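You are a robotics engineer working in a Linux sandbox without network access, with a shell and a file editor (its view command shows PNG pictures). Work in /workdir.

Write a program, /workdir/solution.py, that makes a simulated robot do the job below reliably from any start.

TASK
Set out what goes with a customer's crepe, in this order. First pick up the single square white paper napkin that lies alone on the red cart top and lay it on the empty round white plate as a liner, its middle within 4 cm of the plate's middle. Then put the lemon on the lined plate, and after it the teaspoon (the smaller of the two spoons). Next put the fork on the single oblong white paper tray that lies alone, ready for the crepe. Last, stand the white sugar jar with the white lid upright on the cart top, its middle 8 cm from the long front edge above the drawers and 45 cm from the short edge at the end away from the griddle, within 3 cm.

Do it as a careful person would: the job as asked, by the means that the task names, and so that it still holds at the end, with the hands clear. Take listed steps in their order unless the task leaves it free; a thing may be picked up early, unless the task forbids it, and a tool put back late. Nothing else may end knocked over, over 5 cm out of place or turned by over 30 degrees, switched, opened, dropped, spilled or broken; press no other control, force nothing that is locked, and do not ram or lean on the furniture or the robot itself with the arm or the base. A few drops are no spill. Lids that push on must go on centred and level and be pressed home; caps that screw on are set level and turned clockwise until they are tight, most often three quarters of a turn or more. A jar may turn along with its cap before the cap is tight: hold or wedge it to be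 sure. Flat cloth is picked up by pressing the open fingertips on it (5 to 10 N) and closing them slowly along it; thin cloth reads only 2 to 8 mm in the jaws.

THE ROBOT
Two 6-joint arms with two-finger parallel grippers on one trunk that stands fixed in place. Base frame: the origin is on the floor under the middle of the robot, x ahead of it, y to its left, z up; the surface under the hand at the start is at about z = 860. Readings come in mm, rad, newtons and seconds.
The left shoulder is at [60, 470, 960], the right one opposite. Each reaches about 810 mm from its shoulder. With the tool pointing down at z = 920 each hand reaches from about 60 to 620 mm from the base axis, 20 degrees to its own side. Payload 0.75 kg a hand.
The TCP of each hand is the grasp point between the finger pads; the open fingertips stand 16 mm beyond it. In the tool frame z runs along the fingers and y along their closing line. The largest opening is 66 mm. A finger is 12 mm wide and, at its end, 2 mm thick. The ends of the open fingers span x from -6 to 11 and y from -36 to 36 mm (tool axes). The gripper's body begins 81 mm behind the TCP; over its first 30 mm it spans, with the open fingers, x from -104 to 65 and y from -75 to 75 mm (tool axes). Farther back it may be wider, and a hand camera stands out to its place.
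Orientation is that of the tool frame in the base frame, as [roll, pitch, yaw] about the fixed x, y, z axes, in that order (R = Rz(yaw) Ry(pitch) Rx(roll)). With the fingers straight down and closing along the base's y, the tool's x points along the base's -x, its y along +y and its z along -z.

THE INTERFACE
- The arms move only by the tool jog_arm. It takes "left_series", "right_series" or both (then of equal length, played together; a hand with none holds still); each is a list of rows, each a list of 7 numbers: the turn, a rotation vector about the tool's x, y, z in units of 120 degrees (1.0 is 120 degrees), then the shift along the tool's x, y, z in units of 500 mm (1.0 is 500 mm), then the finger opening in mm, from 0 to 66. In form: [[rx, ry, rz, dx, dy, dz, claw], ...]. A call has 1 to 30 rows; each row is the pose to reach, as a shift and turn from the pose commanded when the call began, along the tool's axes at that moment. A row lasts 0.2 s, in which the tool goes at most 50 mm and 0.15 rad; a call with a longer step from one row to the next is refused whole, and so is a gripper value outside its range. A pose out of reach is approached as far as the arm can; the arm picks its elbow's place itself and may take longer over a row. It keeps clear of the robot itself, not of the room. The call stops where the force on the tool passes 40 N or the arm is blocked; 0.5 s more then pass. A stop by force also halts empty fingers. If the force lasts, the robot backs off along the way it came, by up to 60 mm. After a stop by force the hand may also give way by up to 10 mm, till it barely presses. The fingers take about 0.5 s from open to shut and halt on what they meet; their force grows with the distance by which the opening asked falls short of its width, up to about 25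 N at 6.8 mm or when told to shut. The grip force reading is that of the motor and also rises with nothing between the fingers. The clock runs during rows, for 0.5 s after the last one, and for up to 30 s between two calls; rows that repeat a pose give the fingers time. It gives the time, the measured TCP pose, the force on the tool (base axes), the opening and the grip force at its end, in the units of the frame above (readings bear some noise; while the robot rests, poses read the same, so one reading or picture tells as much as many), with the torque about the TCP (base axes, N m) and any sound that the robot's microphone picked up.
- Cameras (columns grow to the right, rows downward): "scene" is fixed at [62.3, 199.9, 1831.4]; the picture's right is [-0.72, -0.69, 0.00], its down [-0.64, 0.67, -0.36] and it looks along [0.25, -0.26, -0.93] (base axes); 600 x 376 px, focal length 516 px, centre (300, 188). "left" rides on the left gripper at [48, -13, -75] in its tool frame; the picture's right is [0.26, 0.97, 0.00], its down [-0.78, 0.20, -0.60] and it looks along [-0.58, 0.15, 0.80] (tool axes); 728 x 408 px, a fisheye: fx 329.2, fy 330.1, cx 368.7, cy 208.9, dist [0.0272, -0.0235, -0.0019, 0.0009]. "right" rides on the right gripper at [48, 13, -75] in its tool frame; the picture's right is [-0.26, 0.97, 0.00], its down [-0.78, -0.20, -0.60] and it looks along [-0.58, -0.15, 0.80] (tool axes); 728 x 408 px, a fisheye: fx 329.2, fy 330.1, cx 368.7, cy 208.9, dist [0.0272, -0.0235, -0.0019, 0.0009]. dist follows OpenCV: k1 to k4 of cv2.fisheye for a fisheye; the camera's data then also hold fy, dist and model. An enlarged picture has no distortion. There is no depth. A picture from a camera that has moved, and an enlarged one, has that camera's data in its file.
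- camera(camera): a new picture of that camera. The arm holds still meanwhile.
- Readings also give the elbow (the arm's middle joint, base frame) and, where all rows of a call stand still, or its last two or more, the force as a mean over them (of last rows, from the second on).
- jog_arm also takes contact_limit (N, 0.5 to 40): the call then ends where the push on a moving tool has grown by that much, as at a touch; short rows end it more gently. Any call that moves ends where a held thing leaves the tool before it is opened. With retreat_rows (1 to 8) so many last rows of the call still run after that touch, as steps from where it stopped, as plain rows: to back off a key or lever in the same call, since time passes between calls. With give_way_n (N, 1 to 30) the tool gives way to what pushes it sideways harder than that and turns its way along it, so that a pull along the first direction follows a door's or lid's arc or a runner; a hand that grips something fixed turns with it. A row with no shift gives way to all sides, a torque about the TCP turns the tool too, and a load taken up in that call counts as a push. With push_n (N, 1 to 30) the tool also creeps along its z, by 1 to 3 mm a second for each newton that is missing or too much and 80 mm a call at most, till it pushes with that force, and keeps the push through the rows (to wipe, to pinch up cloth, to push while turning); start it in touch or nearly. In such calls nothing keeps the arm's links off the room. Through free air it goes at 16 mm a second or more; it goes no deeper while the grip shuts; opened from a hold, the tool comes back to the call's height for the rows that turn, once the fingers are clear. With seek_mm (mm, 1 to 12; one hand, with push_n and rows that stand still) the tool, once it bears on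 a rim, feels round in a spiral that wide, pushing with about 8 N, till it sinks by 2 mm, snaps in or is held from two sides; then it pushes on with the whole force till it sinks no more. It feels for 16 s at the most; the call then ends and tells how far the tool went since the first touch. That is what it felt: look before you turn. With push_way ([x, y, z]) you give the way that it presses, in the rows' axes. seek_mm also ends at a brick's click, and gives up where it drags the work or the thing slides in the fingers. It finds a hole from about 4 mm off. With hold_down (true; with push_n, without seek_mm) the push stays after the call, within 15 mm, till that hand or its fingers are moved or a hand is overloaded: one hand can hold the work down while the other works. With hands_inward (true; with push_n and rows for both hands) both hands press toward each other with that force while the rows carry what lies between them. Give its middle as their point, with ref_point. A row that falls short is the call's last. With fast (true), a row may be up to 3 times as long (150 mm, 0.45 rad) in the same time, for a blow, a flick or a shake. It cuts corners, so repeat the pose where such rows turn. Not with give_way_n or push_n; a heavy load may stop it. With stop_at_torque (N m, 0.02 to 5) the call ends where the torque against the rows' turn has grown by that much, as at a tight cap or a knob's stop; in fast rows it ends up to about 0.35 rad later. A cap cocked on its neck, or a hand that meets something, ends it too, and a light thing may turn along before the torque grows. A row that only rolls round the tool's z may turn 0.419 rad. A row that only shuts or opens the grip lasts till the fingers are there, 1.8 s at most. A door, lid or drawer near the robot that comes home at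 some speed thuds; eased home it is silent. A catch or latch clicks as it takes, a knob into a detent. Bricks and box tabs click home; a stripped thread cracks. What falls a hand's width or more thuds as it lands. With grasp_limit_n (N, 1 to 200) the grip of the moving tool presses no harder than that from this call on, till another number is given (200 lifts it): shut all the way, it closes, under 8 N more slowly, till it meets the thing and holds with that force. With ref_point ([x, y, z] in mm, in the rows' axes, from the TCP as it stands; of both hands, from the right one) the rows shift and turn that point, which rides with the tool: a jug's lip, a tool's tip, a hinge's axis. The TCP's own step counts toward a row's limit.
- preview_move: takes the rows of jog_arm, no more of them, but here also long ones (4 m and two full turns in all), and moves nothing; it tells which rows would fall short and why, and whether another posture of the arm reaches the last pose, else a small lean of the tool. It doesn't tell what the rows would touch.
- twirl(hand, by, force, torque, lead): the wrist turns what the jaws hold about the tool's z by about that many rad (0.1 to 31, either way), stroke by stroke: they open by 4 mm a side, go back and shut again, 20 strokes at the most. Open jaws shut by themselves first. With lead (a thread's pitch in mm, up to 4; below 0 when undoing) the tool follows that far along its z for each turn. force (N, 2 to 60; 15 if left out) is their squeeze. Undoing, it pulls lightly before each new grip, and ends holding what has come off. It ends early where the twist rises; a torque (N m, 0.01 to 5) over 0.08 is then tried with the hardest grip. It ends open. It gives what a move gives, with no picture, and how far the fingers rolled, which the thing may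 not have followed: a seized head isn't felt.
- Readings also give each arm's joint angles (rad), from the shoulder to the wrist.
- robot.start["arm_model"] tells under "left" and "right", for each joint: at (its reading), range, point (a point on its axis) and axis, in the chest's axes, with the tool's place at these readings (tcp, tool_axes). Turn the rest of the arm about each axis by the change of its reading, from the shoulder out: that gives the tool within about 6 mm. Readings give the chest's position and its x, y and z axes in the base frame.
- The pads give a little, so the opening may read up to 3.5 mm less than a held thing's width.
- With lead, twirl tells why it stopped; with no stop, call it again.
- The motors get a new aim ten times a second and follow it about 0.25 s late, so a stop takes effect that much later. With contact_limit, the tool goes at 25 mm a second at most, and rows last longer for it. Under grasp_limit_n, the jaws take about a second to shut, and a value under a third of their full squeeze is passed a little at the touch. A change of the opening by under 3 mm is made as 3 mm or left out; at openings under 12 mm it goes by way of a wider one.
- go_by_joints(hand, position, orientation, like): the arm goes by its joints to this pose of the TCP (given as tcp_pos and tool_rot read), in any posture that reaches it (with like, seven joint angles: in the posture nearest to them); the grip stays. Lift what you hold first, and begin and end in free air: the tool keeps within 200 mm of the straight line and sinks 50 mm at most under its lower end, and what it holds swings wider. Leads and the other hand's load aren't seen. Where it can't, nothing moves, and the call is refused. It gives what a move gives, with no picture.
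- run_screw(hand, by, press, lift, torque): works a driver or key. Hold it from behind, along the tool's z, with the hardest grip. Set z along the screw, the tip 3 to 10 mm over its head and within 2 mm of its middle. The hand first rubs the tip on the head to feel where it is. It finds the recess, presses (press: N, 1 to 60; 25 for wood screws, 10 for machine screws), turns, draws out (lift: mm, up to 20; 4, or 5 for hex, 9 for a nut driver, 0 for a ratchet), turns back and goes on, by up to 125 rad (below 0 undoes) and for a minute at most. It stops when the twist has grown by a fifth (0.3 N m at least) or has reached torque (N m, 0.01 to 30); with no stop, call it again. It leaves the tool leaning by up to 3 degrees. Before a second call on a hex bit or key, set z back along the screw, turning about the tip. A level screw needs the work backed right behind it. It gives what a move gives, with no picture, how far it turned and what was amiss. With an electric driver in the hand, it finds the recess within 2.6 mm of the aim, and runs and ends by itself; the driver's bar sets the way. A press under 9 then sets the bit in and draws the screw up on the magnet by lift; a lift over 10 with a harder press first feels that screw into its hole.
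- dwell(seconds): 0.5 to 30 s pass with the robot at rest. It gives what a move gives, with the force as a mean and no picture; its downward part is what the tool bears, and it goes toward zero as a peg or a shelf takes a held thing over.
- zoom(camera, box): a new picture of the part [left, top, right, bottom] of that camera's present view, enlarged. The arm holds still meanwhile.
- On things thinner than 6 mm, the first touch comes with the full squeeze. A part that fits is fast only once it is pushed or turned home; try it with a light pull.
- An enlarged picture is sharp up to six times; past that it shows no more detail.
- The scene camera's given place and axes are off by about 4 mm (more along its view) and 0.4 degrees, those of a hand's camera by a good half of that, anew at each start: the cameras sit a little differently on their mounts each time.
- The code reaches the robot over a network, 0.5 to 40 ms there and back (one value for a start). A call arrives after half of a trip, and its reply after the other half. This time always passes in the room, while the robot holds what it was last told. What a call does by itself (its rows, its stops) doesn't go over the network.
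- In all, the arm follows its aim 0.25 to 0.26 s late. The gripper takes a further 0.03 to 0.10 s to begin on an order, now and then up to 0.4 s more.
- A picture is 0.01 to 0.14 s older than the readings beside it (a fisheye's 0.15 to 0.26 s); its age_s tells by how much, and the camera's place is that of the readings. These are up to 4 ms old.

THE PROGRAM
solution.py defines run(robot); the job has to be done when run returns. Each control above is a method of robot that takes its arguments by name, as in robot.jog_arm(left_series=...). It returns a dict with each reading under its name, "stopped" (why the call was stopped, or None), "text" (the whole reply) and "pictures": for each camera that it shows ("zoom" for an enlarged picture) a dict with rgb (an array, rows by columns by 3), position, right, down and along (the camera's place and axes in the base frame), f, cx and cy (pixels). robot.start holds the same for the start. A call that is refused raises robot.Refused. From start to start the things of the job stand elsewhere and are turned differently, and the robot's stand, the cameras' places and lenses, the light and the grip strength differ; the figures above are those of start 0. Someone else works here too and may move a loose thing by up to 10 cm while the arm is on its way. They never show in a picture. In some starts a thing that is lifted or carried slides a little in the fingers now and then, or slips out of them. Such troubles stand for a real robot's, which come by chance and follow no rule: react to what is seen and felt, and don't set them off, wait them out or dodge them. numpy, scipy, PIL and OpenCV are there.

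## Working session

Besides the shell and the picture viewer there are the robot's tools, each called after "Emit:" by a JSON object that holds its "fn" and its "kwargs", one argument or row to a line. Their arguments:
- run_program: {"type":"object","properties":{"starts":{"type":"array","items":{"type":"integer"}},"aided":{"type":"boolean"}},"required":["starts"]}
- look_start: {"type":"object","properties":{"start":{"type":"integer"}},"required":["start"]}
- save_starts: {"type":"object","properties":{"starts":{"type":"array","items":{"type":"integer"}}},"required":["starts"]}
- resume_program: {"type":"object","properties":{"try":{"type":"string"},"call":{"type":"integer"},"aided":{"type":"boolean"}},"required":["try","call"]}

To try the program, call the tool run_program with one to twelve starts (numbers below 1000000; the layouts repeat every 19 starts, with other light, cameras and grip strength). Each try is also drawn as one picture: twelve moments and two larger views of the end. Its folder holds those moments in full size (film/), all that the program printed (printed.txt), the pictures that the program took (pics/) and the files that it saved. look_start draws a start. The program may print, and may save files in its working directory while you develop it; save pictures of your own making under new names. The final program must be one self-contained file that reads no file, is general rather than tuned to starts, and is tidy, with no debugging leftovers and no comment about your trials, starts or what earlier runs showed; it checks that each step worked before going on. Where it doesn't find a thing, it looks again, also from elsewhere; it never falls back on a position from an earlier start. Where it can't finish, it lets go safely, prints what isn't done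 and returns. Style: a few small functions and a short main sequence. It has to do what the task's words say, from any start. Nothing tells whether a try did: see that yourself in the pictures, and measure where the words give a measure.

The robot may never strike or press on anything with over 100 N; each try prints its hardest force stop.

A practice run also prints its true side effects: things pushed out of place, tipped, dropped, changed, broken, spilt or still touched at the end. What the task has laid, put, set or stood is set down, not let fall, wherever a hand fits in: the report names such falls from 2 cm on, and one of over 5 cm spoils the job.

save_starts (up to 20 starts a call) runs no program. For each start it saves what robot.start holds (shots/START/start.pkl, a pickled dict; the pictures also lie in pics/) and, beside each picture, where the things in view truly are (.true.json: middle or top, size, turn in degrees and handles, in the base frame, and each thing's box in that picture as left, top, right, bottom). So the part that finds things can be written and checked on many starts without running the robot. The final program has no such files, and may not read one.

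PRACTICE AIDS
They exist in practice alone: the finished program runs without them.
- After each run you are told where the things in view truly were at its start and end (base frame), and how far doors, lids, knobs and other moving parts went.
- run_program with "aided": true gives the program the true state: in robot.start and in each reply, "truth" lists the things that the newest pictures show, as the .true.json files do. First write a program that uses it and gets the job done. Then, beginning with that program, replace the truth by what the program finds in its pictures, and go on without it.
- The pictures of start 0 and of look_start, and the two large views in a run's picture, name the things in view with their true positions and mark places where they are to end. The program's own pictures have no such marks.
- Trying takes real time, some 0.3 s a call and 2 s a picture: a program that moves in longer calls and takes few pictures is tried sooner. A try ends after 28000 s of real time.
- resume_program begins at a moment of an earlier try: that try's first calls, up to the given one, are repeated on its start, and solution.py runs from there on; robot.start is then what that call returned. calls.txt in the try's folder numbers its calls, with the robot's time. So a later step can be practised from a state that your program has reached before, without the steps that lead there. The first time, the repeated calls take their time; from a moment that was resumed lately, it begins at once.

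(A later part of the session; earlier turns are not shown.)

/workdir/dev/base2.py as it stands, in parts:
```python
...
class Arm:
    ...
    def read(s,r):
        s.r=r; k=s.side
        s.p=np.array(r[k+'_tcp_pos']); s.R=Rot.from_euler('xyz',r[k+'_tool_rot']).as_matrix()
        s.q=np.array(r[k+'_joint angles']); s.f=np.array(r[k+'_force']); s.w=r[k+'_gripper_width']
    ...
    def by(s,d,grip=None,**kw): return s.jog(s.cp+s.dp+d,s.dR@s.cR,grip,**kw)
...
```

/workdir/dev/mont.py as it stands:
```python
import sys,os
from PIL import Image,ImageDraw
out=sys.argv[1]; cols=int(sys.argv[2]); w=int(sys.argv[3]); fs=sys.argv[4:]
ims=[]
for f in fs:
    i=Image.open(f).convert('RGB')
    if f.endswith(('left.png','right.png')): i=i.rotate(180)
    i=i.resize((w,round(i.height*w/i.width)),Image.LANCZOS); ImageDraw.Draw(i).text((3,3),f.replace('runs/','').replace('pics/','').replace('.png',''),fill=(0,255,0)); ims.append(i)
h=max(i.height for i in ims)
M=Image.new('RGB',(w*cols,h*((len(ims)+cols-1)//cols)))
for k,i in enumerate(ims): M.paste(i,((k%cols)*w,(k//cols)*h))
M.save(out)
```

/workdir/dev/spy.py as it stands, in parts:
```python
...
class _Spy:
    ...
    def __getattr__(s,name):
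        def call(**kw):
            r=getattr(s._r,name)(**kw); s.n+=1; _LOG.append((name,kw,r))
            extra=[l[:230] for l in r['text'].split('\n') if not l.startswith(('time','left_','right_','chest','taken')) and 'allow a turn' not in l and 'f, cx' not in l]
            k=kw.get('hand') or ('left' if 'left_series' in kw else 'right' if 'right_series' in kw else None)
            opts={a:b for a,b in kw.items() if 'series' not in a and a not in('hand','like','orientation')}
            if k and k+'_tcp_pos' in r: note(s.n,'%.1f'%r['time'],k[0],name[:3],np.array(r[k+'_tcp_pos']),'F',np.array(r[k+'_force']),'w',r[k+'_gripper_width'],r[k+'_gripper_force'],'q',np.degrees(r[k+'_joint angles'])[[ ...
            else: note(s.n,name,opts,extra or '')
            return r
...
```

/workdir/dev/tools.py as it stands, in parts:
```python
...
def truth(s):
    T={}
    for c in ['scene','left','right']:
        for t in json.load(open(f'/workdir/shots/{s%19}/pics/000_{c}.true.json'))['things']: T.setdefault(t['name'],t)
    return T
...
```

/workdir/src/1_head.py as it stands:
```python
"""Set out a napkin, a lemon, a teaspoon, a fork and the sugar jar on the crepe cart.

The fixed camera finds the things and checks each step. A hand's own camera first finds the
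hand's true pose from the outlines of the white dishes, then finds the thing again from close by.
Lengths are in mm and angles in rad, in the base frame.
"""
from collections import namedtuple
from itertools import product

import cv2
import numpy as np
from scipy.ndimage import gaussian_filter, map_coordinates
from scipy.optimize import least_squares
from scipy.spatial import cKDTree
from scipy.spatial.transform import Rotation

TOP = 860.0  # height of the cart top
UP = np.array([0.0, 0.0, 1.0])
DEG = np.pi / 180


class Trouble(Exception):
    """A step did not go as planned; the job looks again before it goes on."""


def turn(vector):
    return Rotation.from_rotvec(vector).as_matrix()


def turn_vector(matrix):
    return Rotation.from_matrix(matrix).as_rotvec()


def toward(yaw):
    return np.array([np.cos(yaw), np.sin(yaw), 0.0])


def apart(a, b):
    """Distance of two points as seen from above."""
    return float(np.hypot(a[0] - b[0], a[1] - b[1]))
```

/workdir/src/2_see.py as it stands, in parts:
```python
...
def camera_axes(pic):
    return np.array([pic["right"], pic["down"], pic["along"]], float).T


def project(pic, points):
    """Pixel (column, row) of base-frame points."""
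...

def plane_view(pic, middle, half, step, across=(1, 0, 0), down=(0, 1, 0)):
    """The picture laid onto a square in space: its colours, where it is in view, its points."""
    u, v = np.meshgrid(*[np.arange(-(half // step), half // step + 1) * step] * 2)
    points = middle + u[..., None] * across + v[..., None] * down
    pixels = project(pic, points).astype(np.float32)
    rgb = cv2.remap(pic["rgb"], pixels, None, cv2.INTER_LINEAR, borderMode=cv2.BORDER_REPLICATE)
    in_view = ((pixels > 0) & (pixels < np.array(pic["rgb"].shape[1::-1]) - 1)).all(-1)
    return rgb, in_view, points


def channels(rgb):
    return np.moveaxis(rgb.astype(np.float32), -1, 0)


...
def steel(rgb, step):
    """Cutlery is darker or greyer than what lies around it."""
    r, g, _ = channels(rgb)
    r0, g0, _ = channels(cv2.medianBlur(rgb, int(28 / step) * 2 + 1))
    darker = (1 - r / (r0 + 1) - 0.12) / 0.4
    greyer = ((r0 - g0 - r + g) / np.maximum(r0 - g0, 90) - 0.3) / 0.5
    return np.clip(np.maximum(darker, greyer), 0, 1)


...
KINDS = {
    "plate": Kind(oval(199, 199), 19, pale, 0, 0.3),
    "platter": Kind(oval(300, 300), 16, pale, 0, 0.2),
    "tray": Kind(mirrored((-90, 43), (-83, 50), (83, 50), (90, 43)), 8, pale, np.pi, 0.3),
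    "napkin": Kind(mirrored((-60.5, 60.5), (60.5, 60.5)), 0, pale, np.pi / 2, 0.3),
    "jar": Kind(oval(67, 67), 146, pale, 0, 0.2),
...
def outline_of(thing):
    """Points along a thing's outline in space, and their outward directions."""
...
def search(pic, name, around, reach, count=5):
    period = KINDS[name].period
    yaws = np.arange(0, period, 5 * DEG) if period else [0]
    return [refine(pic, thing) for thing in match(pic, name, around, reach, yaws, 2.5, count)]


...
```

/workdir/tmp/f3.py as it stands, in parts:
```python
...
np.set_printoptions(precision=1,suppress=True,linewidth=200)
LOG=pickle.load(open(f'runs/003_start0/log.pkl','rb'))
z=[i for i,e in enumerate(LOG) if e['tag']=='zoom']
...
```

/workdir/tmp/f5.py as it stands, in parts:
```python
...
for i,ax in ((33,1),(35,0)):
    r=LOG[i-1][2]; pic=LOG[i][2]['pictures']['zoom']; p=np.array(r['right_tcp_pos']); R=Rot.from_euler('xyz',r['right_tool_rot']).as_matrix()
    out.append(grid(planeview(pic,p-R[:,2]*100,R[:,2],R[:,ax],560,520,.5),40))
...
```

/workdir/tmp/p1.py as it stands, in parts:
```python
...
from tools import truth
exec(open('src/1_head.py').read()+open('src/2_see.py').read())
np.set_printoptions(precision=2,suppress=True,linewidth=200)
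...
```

View /workdir/tmp/a.png

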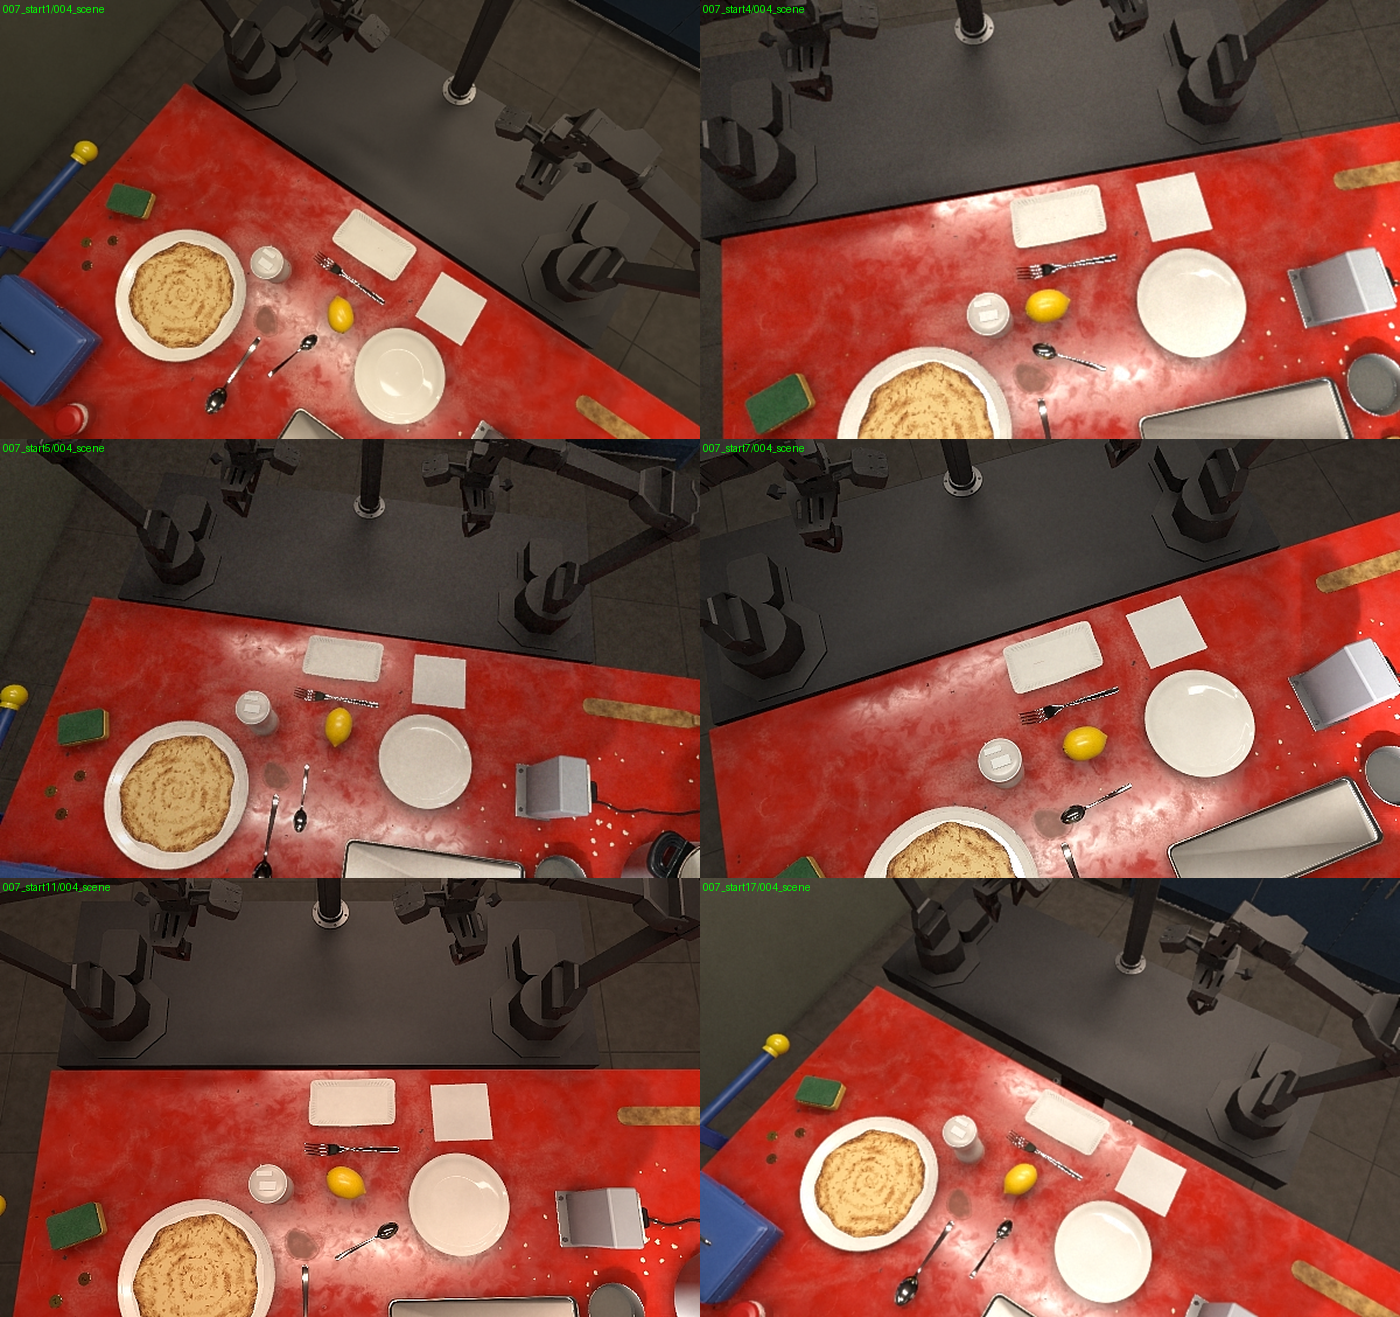

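```bash
cd /workdir; python - <<'E'
s=open('src/2_see.py').read()
s=s.replace('''    return np.clip(np.maximum(darker, greyer), 0, 1)
''','''    disc = cv2.getStructuringElement(cv2.MORPH_ELLIPSE, (int(3 / step) * 2 + 1,) * 2)
    return cv2.morphologyEx(np.clip(np.maximum(darker, greyer), 0, 1), cv2.MORPH_CLOSE, disc)
''')
s+='''

def merit(thing):
    """White things are told by their whole outline, the others by their fit."""
    return thing.whole if KINDS[thing.name].colour is pale else thing.score


def same_spot(a, b):
    gaps = cKDTree(outline_of(b)[0][:, :2]).query(outline_of(a)[0][:, :2])[0]
    return KINDS[a.name].colour is KINDS[b.name].colour and np.median(gaps) < 9


def sort_out(candidates):
    """The best candidate of each name; where two claim one spot, the better one has it."""
    things = {}
    for thing in sorted(candidates, key=merit, reverse=True):
        if (thing.name not in things and merit(thing) > KINDS[thing.name].least
                and not any(same_spot(thing, other) for other in things.values())):
            things[thing.name] = thing
    return things


def red_border(pic, start, along, inward, length, reach, swing):
    """The straight border of the red top near a line: its contrast, a point on it, its turn."""
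    best = (0, start, 0)
    offsets = np.arange(-reach - 30, reach + 30, 2.0)
    for angle in np.arange(-swing, swing + 0.1, 0.5) * DEG:
        spin = turn(UP * angle)
        points = start + (np.arange(0, length, 4.0)[:, None, None] * along + offsets[:, None] * inward) @ spin.T
        pixels = project(pic, points).astype(np.float32)
        r, g, b = channels(cv2.remap(pic["rgb"], pixels, None, cv2.INTER_LINEAR))
        red = np.clip((r - np.maximum(g, b) - 15) / 25, 0, 1)
        seen = in_picture(pic, pixels)
        seen = seen[:, 6:] & seen[:, :-6]
        contrast = ((red[:, 6:] - red[:, :-6]) * seen).sum(0) / np.maximum(seen.sum(0), 25)
        sharp = gaussian_filter(contrast, 2)
        if sharp.max() > best[0]:
            best = (sharp.max(), start + spin @ inward * offsets[3 + sharp.argmax()], angle)
    return best
'''
s=s.replace('''    in_view = ((pixels > 0) & (pixels < np.array(pic["rgb"].shape[1::-1]) - 1)).all(-1)
    return rgb, in_view, points
''','''    return rgb, in_picture(pic, pixels), points
''').replace('''def plane_view(''','''def in_picture(pic, pixels):
    return ((pixels > 0) & (pixels < np.array(pic["rgb"].shape[1::-1]) - 1)).all(-1)


def plane_view(''')
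open('src/2_see.py','w').write(s)
E
cat > tmp/p5.py <<'E'
exec(open('tmp/p1.py').read())
X,Y=np.eye(3)[:2]
for s,pic in pics:
    T=truth(s); o=np.array(T['paper napkin']['centre'])-[290,230,860]
    c,p,a=red_border(pic,np.array([230,-400,TOP]),Y,X,900,130,10)
    c2,p2,a2=red_border(pic,p+[10,-200,0],toward(a),toward(a+np.pi/2),300,280,0)
    e=np.array(T['paper tray']['centre'])-search(pic,'tray',np.array([270,0,TOP])+o,20,1)[0].place
    print(s,'front %.2f %.0f %.1f'%(c,p[0]-200-o[0],a/DEG),'short %.2f %.0f'%(c2,p2[1]+650-o[1]),'scene err',-e[:2].round())
E
python tmp/p5.py
```

```text
1 front 0.85 -8 0.5 short 0.85 8 scene err [-4.  8.]
4 front 0.80 -14 -0.5 short 0.85 -4 scene err [-0. -2.]
5 front 0.85 -14 -0.5 short 0.84 -4 scene err [-4. -4.]
7 front 0.84 -10 0.0 short 0.86 2 scene err [-4. -2.]
11 front 0.85 0 0.0 short 0.86 2 scene err [ 5. -1.]
17 front 0.84 -12 0.0 short 0.84 0 scene err [-4.  4.]
20 front 0.71 -8 0.0 short 0.85 2 scene err [-0.  2.]
21 front 0.73 -18 0.0 short 0.86 -4 scene err [-12.  -4.]
22 front 0.84 -12 0.0 short 0.83 4 scene err [-4.  2.]
23 front 0.66 0 0.0 short 0.53 6 scene err [6. 2.]
24 front 0.62 -6 0.0 short 0.86 -4 scene err [ 1. -4.]
25 front 0.59 -8 0.0 short 0.86 2 scene err [-0.  4.]
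26 front 0.50 -8 -0.5 short 0.86 0 scene err [ 4. -1.]
27 front 0.64 -6 -0.5 short 0.86 -2 scene err [ 6. -0.]
28 front 0.52 -4 0.0 short 0.85 6 scene err [2. 2.]
29 front 0.53 -14 0.0 short 0.85 -6 scene err [-5. -2.]
30 front 0.59 -22 -0.5 short 0.17 2 scene err [-12.   2.]
31 front 0.57 -8 -0.5 short 0.86 -8 scene err [ 4. -5.]
32 front 0.46 -12 -0.5 short 0.72 -2 scene err [-4. -2.]
33 front 0.73 -8 -0.5 short 0.86 -2 scene err [4. 2.]
34 front 0.85 -10 0.0 short 0.62 -2 scene err [-0. -0.]
35 front 0.57 -18 -0.5 short 0.84 -20 scene err [ -5. -12.]
36 front 0.67 -12 -0.5 short 0.84 -8 scene err [-0. -5.]
37 front 0.66 -6 0.0 short 0.86 -10 scene err [ 2. -9.]
38 front 0.50 -16 0.0 short 0.85 -6 scene err [-6. -0.]
39 front 0.56 -14 -0.5 short 0.85 6 scene err [-1.  5.]
0 front 0.84 -12 -0.5 short 0.58 -12 scene err [-0. -9.]
2 front 0.67 -6 0.0 short 0.86 8 scene err [-1. 12.]
3 front 0.85 -6 0.0 short 0.37 4 scene err [2. 5.]
8 front 0.61 -6 0.0 short 0.85 -4 scene err [ 1. -6.]
9 front 0.57 -4 0.5 short 0.85 -8 scene err [-0. -8.]
10 front 0.56 -10 0.5 short 0.86 2 scene err [-5.  2.]
12 front 0.70 -12 -0.5 short 0.86 0 scene err [-2.  4.]
13 front 0.67 -6 0.0 short 0.85 2 scene err [1. 4.]
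14 front 0.77 -4 0.0 short 0.86 -4 scene err [4. 2.]
15 front 0.69 -14 0.0 short 0.84 -6 scene err [-4. -2.]
16 front 0.55 -8 0.0 short 0.85 -12 scene err [-2. -4.]
18 front 0.65 -6 0.0 short 0.86 0 scene err [ 2. -4.]
19 front 0.53 -10 -0.5 short 0.84 -10 scene err [ 4. -2.]
```

```bash
cd /workdir; cat > tmp/p6.py <<'E'
exec(open('tmp/p1.py').read().split('pics=')[0])
acc=[]
for s in (1,4,5,11,17):
    T=truth(s); o=np.array(T['paper napkin']['centre'])-[290,230,860]
    L=[r['pictures']['zoom'] for n,k,r in pickle.load(open(f'runs/007_start{s}/log.pkl','rb'))[1] if n=='zoom']
    c=np.array([200,-120,TOP])+o
    v=max((plane_view(p,c,60,.4) for p in L),key=lambda v:v[1].sum())[0].copy(); v[::4,150]=(0,255,0); acc.append(v); print(s,L[0]['position'])
cv2.imwrite('tmp/a.png',np.hstack(acc)[...,::-1])
E
python tmp/p6.py
```

```text
1 [ 449.4  118.2 1904.6]
4 [ 561.2   26.3 1851.2]
5 [ 646.6   66.8 1852.2]
11 [ 518.4   44.  1867.2]
17 [ 670.6  276.  1864.4]
```

View /workdir/tmp/a.png

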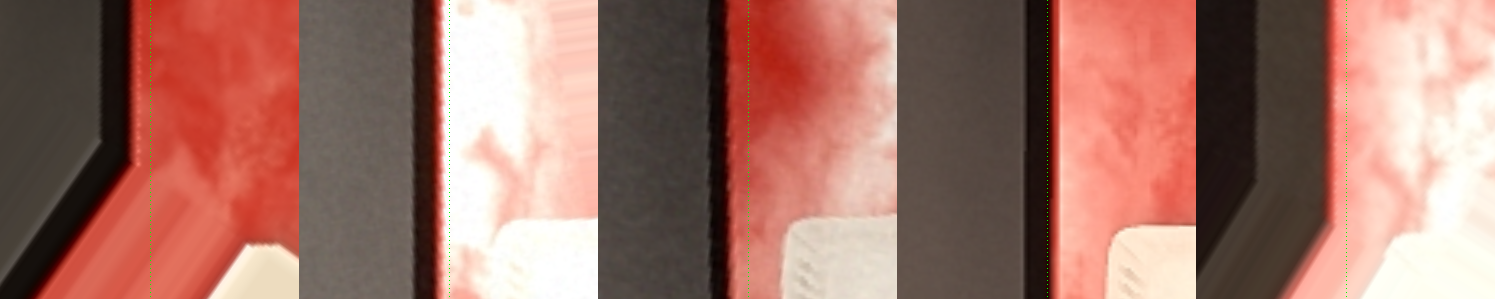

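```bash
cd /workdir; sed -i 's|red = np.clip((r - np.maximum(g, b) - 15) / 25, 0, 1)|red = np.clip((r - np.maximum(g, b) - 10) / 20, 0, 1) * np.clip(r / 100 - 0.6, 0, 1)|' src/2_see.py; python tmp/p5.py | awk '{print $1,$3,$4,$7,$8,$11,$12,$13}' | paste - - -; grep -v "^     off" runs/005_start15/trace.txt | cut -c1-170 | head -40; grep off runs/005_start15/trace.txt | cut -c1-80
```

```text
1 0.80 -4 0.67 12 [-4. 8.] 	4 0.77 -6 0.80 -4 [-0. -2.] 	5 0.75 -10 0.61 -2 [-4. -4.] 
7 0.81 -6 0.73 4 [-4. -2.] 	11 0.83 2 0.75 6 [ 5. -1.]	17 0.80 -6 0.78 2 [-4. 4.] 
20 0.72 -4 0.83 4 [-0. 2.] 	21 0.39 -16 0.33 0 [-12. -4.] 	22 0.80 -10 0.65 6 [-4. 2.] 
23 0.62 2 0.43 8 [6. 2.] 	24 0.62 -2 0.79 -2 [ 1. -4.]	25 0.57 -4 0.83 6 [-0. 4.] 
26 0.47 -4 0.83 2 [ 4. -1.]	27 0.60 -2 0.74 2 [ 6. -0.]	28 0.52 0 0.73 10 [2. 2.] 
29 0.54 -10 0.81 -2 [-5. -2.] 	30 0.46 -20 0.14 4 [-12. 2.] 	31 0.56 -4 0.81 -6 [ 4. -5.]
32 0.46 -6 0.68 0 [-4. -2.] 	33 0.66 -4 0.73 -0 [4. 2.] 	34 0.76 -6 0.58 2 [-0. -0.] 
35 0.56 -12 0.73 -16 [ -5. -12.]	36 0.64 -6 0.78 -6 [-0. -5.] 	37 0.62 -2 0.73 -8 [ 2. -9.]
38 0.49 -12 0.79 -2 [-6. -0.] 	39 0.56 -4 0.77 8 [-1. 5.] 	0 0.77 -6 0.48 -10 [-0. -9.] 
2 0.69 -4 0.78 12 [-1. 12.] 	3 0.84 -4 0.30 6 [2. 5.] 	8 0.61 -2 0.81 -2 [ 1. -6.]
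9 0.54 0 0.69 -4 [-0. -8.] 	10 0.58 -6 0.78 6 [-5. 2.] 	12 0.68 -6 0.83 2 [-2. 4.] 
13 0.59 -4 0.77 6 [1. 4.] 	14 0.73 -2 0.84 -2 [4. 2.] 	15 0.68 -8 0.77 -4 [-4. -2.] 
16 0.53 -6 0.81 -8 [-2. -4.] 	18 0.66 -2 0.77 2 [ 2. -4.]	19 0.53 -4 0.81 -6 [ 4. -2.]
1 3.4 r jog [  39.4 -227.8 1117.8] F [ 0.3 13.3  7.7] w 66.0 0.1 q [100  -1 101  10]  
w0 66
2 4.9 l jog [290.3 229.  975.4] F [ 10.1 -12.5   3.3] w 66.0 0.1 q [109   0  74  46]  
3 camera {'camera': 'left'} 
   fit [2.  0.4 3.4] [ 0.9  2.2 -4.5] [0.3 0.5 0.4]
4 6.7 l jog [289.7 228.8 893.5] F [ 2.8 -1.   7.1] w 66.0 0.0 q [121  -1  54  52]  
5 8.4 l jog [290.7 227.6 876.9] F [ 2.2 -3.7  1.2] w 65.7 0.2 q [122  -1  50  52] {'contact_limit': 5} ["stopped in row 1 (left hand): the force on the tool changed by as
6 9.9 l jog [291.6 227.2 876.6] F [ 1.2 -1.9 20.7] w 66.0 0.0 q [122  -1  50  53] {'push_n': 7} 
7 15.1 l jog [291.7 226.1 876.4] F [-0.2  0.3 13.4] w 1.7 32.5 q [122  -1  50  53] {'push_n': 7} 
8 camera {'camera': 'left'} 
9 17.1 l jog [285.6 232.3 932.7] F [ -1.1  -0.7 -11.4] w 1.7 33.0 q [116  -1  64  52]  
10 camera {'camera': 'left'} 
11 19.4 l jog [474.3 212.4 928.9] F [-18.5  10.9  -3.8] w 1.7 32.9 q [77 -1 74 37]  
12 camera {'camera': 'left'} 
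13 21.2 l jog [476.8 211.1 889.9] F [ 3.6 -2.9  6.7] w 1.7 32.6 q [81 -1 67 37]  
14 22.5 l jog [478.1 210.1 883.6] F [-2.2  1.3 -0.2] w 1.7 32.6 q [81 -1 66 37] {'contact_limit': 4} ["stopped in row 1 (left hand): the force on the tool changed by as m
15 24.1 l jog [482.  207.9 883.4] F [ 4.8 -4.1 13.8] w 1.7 33.0 q [81 -1 64 37] {'push_n': 7} 
16 camera {'camera': 'left'} 
17 27.7 l jog [482.3 205.1 884.2] F [ 6.8 -5.8 12.7] w 65.0 0.0 q [81 -1 64 37] {'push_n': 7} 
18 camera {'camera': 'left'} 
19 29.9 l jog [475.6 211.4 954.5] F [ -1.5   0.5 -10.3] w 65.3 0.0 q [72 -1 80 37]  
20 camera {'camera': 'left'} 
21 33.2 l jog [  34.5  230.9 1091.8] F [ 1.9  0.1 -9.8] w 65.3 0.1 q [106  -4  96  18]  
22 zoom {'camera': 'scene', 'box': [316.09062213920583, 192.51656953688303, 484.98880541352185, 298.07793408333055]} 
     off [-0.6  2.2 -2.2] [-0.2 -0.7 -0.4] true [  39.4 -227.8 1117.8]
     off [ 0.3 -1.  -4.6] [ 0.8  0.5 -0.1] true [290.3 229.  975.4]
     off [ 1.7 -0.8  6.9] [-0.5 -0.6  0. ] true [291.7 229.2 896.9]
     off [ 2.7 -2.  25.3] [-0.8 -0.7 -0.2] true [292.7 228.  880.3]
     off [ 0.9 -0.4 -0.3] [-0.9 -1.   0.4] true [293.6 227.6 880. ]
     off [ 1.  -1.5 -0.5] [-1.2 -1.1  0.1] true [293.7 226.5 879.8]
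     off [ -5.1   4.7 -19.2] [1.2 0.9 0.1] true [287.6 232.7 936.1]
     off [-3.7  2.8 -7.7] [-0.  -0.1  0.1] true [476.3 212.8 932.3]
     off [-1.2  1.5 -3.7] [-0.3 -0.4  0. ] true [478.8 211.5 893.3]
     off [ 0.1  0.5 22. ] [-0.5 -0.8  0. ] true [480.1 210.5 887. ]
     off [ 3.9 -2.2 -0.2] [-1.1 -1.8  0.1] true [484.  208.3 886.8]
     off [ 4.2 -5.   0.6] [-1.5 -2.5 -0.3] true [484.3 205.5 887.6]
     off [ -2.5   1.3 -29.1] [0.6 0.9 0.1] true [477.6 211.8 957.9]
     off [ -3.5   1.3 -24.8] [ 0.6 -1.8  0.2] true [  36.5  231.3 1095.2]
```

```bash
cd /workdir; cat > src/1_head.py <<'E'
"""Set out a napkin, a lemon, a teaspoon, a fork and the sugar jar on the crepe cart.

The fixed camera finds the things and checks each step. A hand's own camera first finds the
hand's true pose from the outlines of the white dishes, then finds the thing again from close by.
Lengths are in mm and angles in rad, in the base frame.
"""
from collections import namedtuple
from itertools import product

import cv2
import numpy as np
from scipy.ndimage import gaussian_filter, map_coordinates
from scipy.optimize import least_squares
from scipy.spatial import cKDTree
from scipy.spatial.transform import Rotation

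TOP = 860.0  # height of the cart top
AHEAD, LEFT, UP = np.eye(3)
DEG = np.pi / 180

Pose = namedtuple("Pose", "place axes")


class Trouble(Exception):
    """A step did not go as planned; the job looks again before it goes on."""


def turn(vector):
    return Rotation.from_rotvec(vector).as_matrix()


def turn_vector(matrix):
    return Rotation.from_matrix(matrix).as_rotvec()


def toward(yaw):
    return np.array([np.cos(yaw), np.sin(yaw), 0.0])


def apart(a, b):
    """Distance of two points as seen from above."""
    return float(np.hypot(a[0] - b[0], a[1] - b[1]))


def tool(heading, lean=0.0, tilt=0.0):
    """Axes of a tool that points down, tilted to its left, leant forward and turned to a heading."""
    return turn(UP * heading) @ turn(-LEFT * lean) @ turn(AHEAD * tilt) @ np.diag([-1.0, 1.0, -1.0])


def raised(pose, by):
    return Pose(pose.place + UP * by, pose.axes)


def backed(pose, by):
    return Pose(pose.place - pose.axes[:, 2] * by, pose.axes)


def between(a, b, part):
    return Pose(a.place + part * (b.place - a.place), a.axes @ turn(part * turn_vector(a.axes.T @ b.axes)))


def within(frame, pose):
    """A pose given in a frame, in the base frame."""
    return Pose(frame.place + frame.axes @ pose.place, frame.axes @ pose.axes)

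E
cat > src/3_hand.py <<'E'


# ---------------------------------------------------------------- hands

def corrected(pic, pivot, error):
    """The picture with its camera shifted by error[:3] and turned about a pivot by error[3:]."""
    spin = turn(error[3:])
    right, down, along = (spin @ camera_axes(pic)).T
    position = pivot + error[:3] + spin @ (pic["position"] - pivot)
    return dict(pic, position=position, right=right, down=down, along=along)


def white_edges(pic, points, outward, reach):
    """Where the picture steps from white to red near outline points: which ones, pixels, normals."""
    r, g, b = channels(pic["rgb"])
    pixels = project(pic, points)
    normals = (project(pic, points + np.cross(outward, UP)) - pixels)[:, ::-1] * [1, -1]
    normals *= np.sign(((project(pic, points + outward) - pixels) * normals).sum(1))[:, None]
    normals /= np.linalg.norm(normals, axis=1)[:, None] + 1e-9
    offsets = np.arange(-reach - 3, reach + 3.1, 0.5)
    spots = pixels[:, None] + offsets[:, None] * normals[:, None]
    white, red = (map_coordinates(gaussian_filter(colour, 0.7), [spots[..., 1], spots[..., 0]], order=1)
                  for colour in (np.maximum(2 * np.minimum(g, b) - r, 0), r - np.maximum(g, b)))
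    likely = (white[:, :-12] > 80) & (red[:, :-12] < 45) & (red[:, 12:] > 20)
    drop = (white[:, 4:-8] - white[:, 8:-4]) * likely
    used = drop.max(1) > 30
    return used, spots[np.arange(len(spots)), 6 + drop.argmax(1)][used], normals[used]


def pose_error(pic, pivot, marks, guess, spread):
    """The shift and turn of a hand's camera that lay known white outlines onto its picture."""
    points, outward = map(np.concatenate, zip(*map(outline_of, marks)))

    def misfit(error, used, pixels, normals, soft):
        gaps = ((project(corrected(pic, pivot, error), points[used]) - pixels) * normals).sum(1)
        robust = np.sign(gaps) * soft * np.sqrt(np.log1p((gaps / soft) ** 2))
        return np.concatenate([robust / 3, (error - guess) / spread])

    error = guess
    for reach in (40, 30, 20, 10, 6, 4, 3):
        edges = white_edges(corrected(pic, pivot, error), points, outward, reach)
        error = least_squares(misfit, error, x_scale=spread, args=(*edges, max(1, reach / 4))).x
    return error


class Hand:
    """One arm. Its pose is the reading, put right by what its camera has shown."""

    def __init__(self, robot, side):
        self.robot, self.side, self.reply = robot, side, robot.start
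        self.sign = 1 if side == "left" else -1
        self.shoulder = np.array([60.0, 470.0 * self.sign, 960.0])
        self.parked = Pose(np.array([40.0, 230.0 * self.sign, 1120.0]), tool(-1.5 * self.sign))
        self.opening = 66.0
        self.error, self.spread = np.zeros(6), np.repeat([10.0, 0.06], 3)

    @property
    def reading(self):
        axes = Rotation.from_euler("xyz", self.reply[self.side + "_tool_rot"]).as_matrix()
        return Pose(np.array(self.reply[self.side + "_tcp_pos"]), axes)

    @property
    def pose(self):
        return Pose(self.reading.place + self.error[:3], turn(self.error[3:]) @ self.reading.axes)

    @property
    def width(self):
        return self.reply[self.side + "_gripper_width"]

    def look(self, marks):
        """A picture from the hand's camera; white things of known place put its pose right."""
        pic = self.robot.camera(camera=self.side)["pictures"][self.side]
        self.error = pose_error(pic, self.reading.place, marks, self.error, self.spread)
        self.spread = np.repeat([4.0, 0.025], 3)
        return corrected(pic, self.reading.place, self.error)

    def jog(self, goal, opening=None, step=45, rows=1, **options):
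        """One straight move, the fingers going evenly to an opening. Tells why it stopped, if so."""
        shift = self.reading.axes.T @ (goal.place - self.pose.place)
        swing = turn_vector(self.pose.axes.T @ goal.axes)
        pace = max(np.linalg.norm(shift) / step, np.linalg.norm(swing) / (0.003 * step))
        count = min(29, max(rows, int(np.ceil(pace))))
        before, self.opening = self.opening, self.opening if opening is None else opening
        series = [[*(swing * part / (120 * DEG)), *(shift * part / 500), before + (self.opening - before) * part]
                  for part in [*np.linspace(0, 1, count + 1)[1:], 1]]
        self.reply = self.robot.jog_arm(**{self.side + "_series": np.array(series).tolist()}, **options)
        return self.reply["stopped"]

    def go(self, goal, opening=None, step=45, slack=25):
        """Move through free air, and make up for the soft joints until the tool is near the goal."""
        for _ in range(4):
            if stopped := self.jog(goal, opening, step):
                raise Trouble(f"the {self.side} hand was stopped: {stopped}")
            if np.linalg.norm(goal.place - self.pose.place) <= slack:
                return
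        if np.linalg.norm(goal.place - self.pose.place) > slack + 12:
            raise Trouble(f"the {self.side} hand does not get to its place")

    def grip(self, opening, rows, **options):
        self.jog(self.pose, opening, rows=rows, **options)

    def touch_down(self, height):
        """Sink until something bears the hand. A stop well above the expected height is tried again."""
        for _ in range(4):
            before = self.pose.place[2]
            stopped = self.jog(raised(self.pose, min(height - 20 - before, -8)), step=10, contact_limit=5)
            if stopped and (self.pose.place[2] < height + 6 or before - self.pose.place[2] < 2):
                return
        raise Trouble(f"the {self.side} hand feels nothing under it")

    def strain(self, pose):
        """How near the arm's joints are to their limits at a pose: 0 at ease, 1 nearly there."""
        x, y, z = pose.axes.T
        wrist = pose.place - 200 * z - self.shoulder
        reach = np.linalg.norm(wrist)
        dip = np.arccos(min(reach / 606, 1)) - np.arcsin(wrist[2] / reach)
        forearm = turn(UP * np.arctan2(wrist[1], wrist[0])) @ turn(LEFT * dip)
        (along, _, _), (_, _, _), _ = bent = forearm.T @ np.stack([z, y, -x], 1)
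        bend = np.arccos(np.clip(along, -1, 1)) / DEG
        roll = abs(np.arctan2(bent[1, 0], -bent[2, 0])) / DEG
        twist = abs(np.arctan2(bent[0, 1], bent[0, 2])) / DEG
        return max(0, (reach - 565) / 30, (230 - reach) / 45, (35 - bend) / 20, (bend - 105) / 17,
                   (roll - 120) / 40, (twist - 120) / 45)
E
python - <<'E'
import pickle,glob,sys
exec(open('src/1_head.py').read()+open('src/2_see.py').read()+open('src/3_hand.py').read().replace("return max(0, (reach - 565)","self.dbg=(reach,bend,roll,twist)\n        return max(0, (reach - 565)"))
np.set_printoptions(precision=1,suppress=True,linewidth=200)
L=pickle.load(open('runs/003_start0/log.pkl','rb'))
print(type(L),len(L),type(L[0]))
rs=[]
def walk(o):
    if isinstance(o,dict) and 'right_tcp_pos' in o: rs.append(o)
    elif isinstance(o,(list,tuple)): [walk(x) for x in o]
    elif isinstance(o,dict): [walk(x) for x in o.values()]
walk(L)
class R: pass
seen=set()
for r in rs:
    for side in ('left','right'):
        k=tuple(np.round(r[side+'_joint angles'],1))
        if k in seen: continue
        seen.add(k)
        R.start=r; h=Hand(R,side); s=h.strain(h.pose)
        if len(seen)%3==0 or s>0: print(side,h.pose.place,'%.2f'%s,np.array(h.dbg),np.degrees(r[side+'_joint angles'])[3:])
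E
```

```text
<class 'list'> 35 <class 'dict'>
```

```bash
cd /workdir; python - <<'E'
import pickle,glob,sys
exec(open('src/1_head.py').read()+open('src/2_see.py').read()+open('src/3_hand.py').read().replace("return max(0, (reach - 565)","self.dbg=(reach,bend,roll,twist)\n        return max(0, (reach - 565)"))
np.set_printoptions(precision=1,suppress=True,linewidth=200)
L=pickle.load(open('runs/003_start0/log.pkl','rb'))
print(L[0].keys())
class R: start=None
for i,e in enumerate(L):
    h=Hand(R,e['side']); s=h.strain(Pose(e['p'],e['R']))
    if i%4==0 or s>0: print(i,e['side'],e['p'],'%.2f'%s,np.array(h.dbg),np.degrees(e['q'])[3:])
E
```

```text
dict_keys(['tag', 'r'])Traceback (most recent call last):
  File "<stdin>", line 8, in <module>
KeyError: 'side'
```

```bash
cd /workdir; python - <<'E'
import pickle,glob,sys
exec(open('src/1_head.py').read()+open('src/2_see.py').read()+open('src/3_hand.py').read().replace("return max(0, (reach - 565)","self.dbg=(reach,bend,roll,twist)\n        return max(0, (reach - 565)"))
np.set_printoptions(precision=1,suppress=True,linewidth=200)
import re
class R: start=None
for f in ('runs/003_start0/printed.txt',):
    t=open(f).read().split('\n'); print('\n'.join(x[:200] for x in t[:6])); print('...'); print('\n'.join(x[:200] for x in t[-14:]))
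E
python dev/mont.py tmp/a.png 3 480 $(ls runs/003_start0/pics/*right.png | tail -6) runs/005_start{15,7,3}/pics/*zoom.png runs/005_start7/pics/*left.png
```

```text
left cmd [  40  230 1120] off [-2.  -1.1 -4.7] rot [ 1.  -0.9  0.1] F [ 0.2 -3.7 -4.4] w 65.9 None t 3.3 q [ 96. -21. 100.  -1. 101.  10.] []
right cmd [  40 -230 1120] off [-1.4  3.4 -1.3] rot [ 0.1 -0.8 -0.4] F [ 0.1 10.7  6.7] w 65.9 None t 6.6 q [ 96. -21. 100.  -1. 101.  10.] []
left cmd [ 250  230 1060] off [-4.7  4.   1.5] rot [ 0.1 -0.2 -0.5] F [-7.1  9.  -5.4] w 65.9 None t 9.9 q [ 52. -11. 102.  -0.  89.  51.] []
left cmd [290 230 980] off [-1.6  0.2  5.3] rot [-0.5 -0.8 -0.2] F [ 0.1 -1.7  6.2] w 65.9 None t 11.2 q [ 47.  -4. 109.  -0.  74.  46.] []
left cmd [290 230 920] off [ 0.5 -1.1  7.6] rot [-0.5 -0.8 -0.2] F [ 0.9 -1.5  6.2] w 65.9 None t 12.4 q [ 46.   0. 116.  -0.  63.  46.] []
left cmd [290 230 980] off [-1.   0.7 -7.2] rot [0.9 0.6 0. ] F [ 2.  -4.1 -5.4] w 65.9 None t 14.5 q [ 46.  -2. 109.  -0.  74.   1.] []
...
left cmd [ 420  130 1050] off [  0.2   2.1 -16. ] rot [1.2 0.8 0.3] F [-0.2  0.6 -8.8] w 65.9 None t 56.4 q [ 49.  11.  85. -17.  62.  37.] []
left cmd [  40  230 1120] off [ 0.2 -0.9 -5.4] rot [ 0.9 -1.1  0.1] F [ 0.1 -0.7 -8.2] w 65.9 None t 59.3 q [ 96. -21. 101.  -1. 101.   9.] []
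right cmd [ 250 -100 1080] off [-2.2 -2.6  1.9] rot [ 0.5 -0.3  0.7] F [ -8.2 -14.7 -10.9] w 65.9 None t 62.6 q [63. 10. 72.  0. 97. 62.] []
right cmd [ 270  -50 1000] off [-1.5 -2.7  3.1] rot [0.  0.  0.1] F [ -7.1 -16.5  -5.1] w 65.9 None t 64.0 q [63. 22. 71.  0. 87. 63.] []
right cmd [ 250 -200 1060] off [ 1.1  3.7 -3.4] rot [-0.   0.2 -0. ] F [ 7.1 12.4  3.5] w 65.9 None t 65.9 q [55. -5. 96.  0. 89. 15.] []
right cmd [ 250 -200 1060] off [-0.2  0.  -1.4] rot [-0.3  0.2 -0. ] F [6.7 9.5 6.3] w 65.9 None t 68.0 q [ 47. -22. 117.  14.  60. -32.] []
right cmd [ 300 -200 1040] off [-2.1 -1.   6.2] rot [ 0.8 -0.6  0.5] F [ 1.5 -0.1  7.4] w 65.9 None t 69.5 q [ 28. -20. 128.  56.  49. -83.] []
right cmd [ 300 -200 1000] off [0.4 0.3 6. ] rot [ 0.6 -0.9  0.3] F [1.3 3.2 6.2] w 65.9 None t 71.0 q [  21.  -10.  144.  101.   58. -134.] []
right cmd [ 380 -260  960] off [-4.3 -0.4  2.4] rot [0.9 0.3 0.4] F [-10.2   1.2   3.9] w 65.9 None t 72.3 q [   6.    6.  143.  109.   69. -150.] []
right cmd [ 280 -200  960] off [2.2 0.8 1.9] rot [0.5 0.4 0.1] F [11.1  2.4 -8.7] w 65.9 None t 73.7 q [  22.    1.  151.  114.   67. -154.] []
right cmd [ 280 -200  960] off [3.4 0.8 2. ] rot [1.5 1.9 0.2] F [  9.5   7.  -12. ] w 65.9 None t 75.4 q [  48.   -7.  161.  175.   54. -175.] []
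right cmd [ 280 -200  960] off [3.3 0.7 1.9] rot [ 2.1  1.3 40.4] F [  9.1   6.4 -11.1] w 65.9 None t 76.1 q [  48.   -7.  161.  175.   54. -175.] ['right hand out of reach, approached as far as the a
right cmd [ 330 -150  960] off [-47.  -49.2   1.8] rot [ 2.2  1.1 51.9] F [ 7.2  3.5 -8.1] w 65.9 None t 76.8 q [  48.   -7.  161.  175.   54. -175.] ['right hand out of reach, approached as far as th
```

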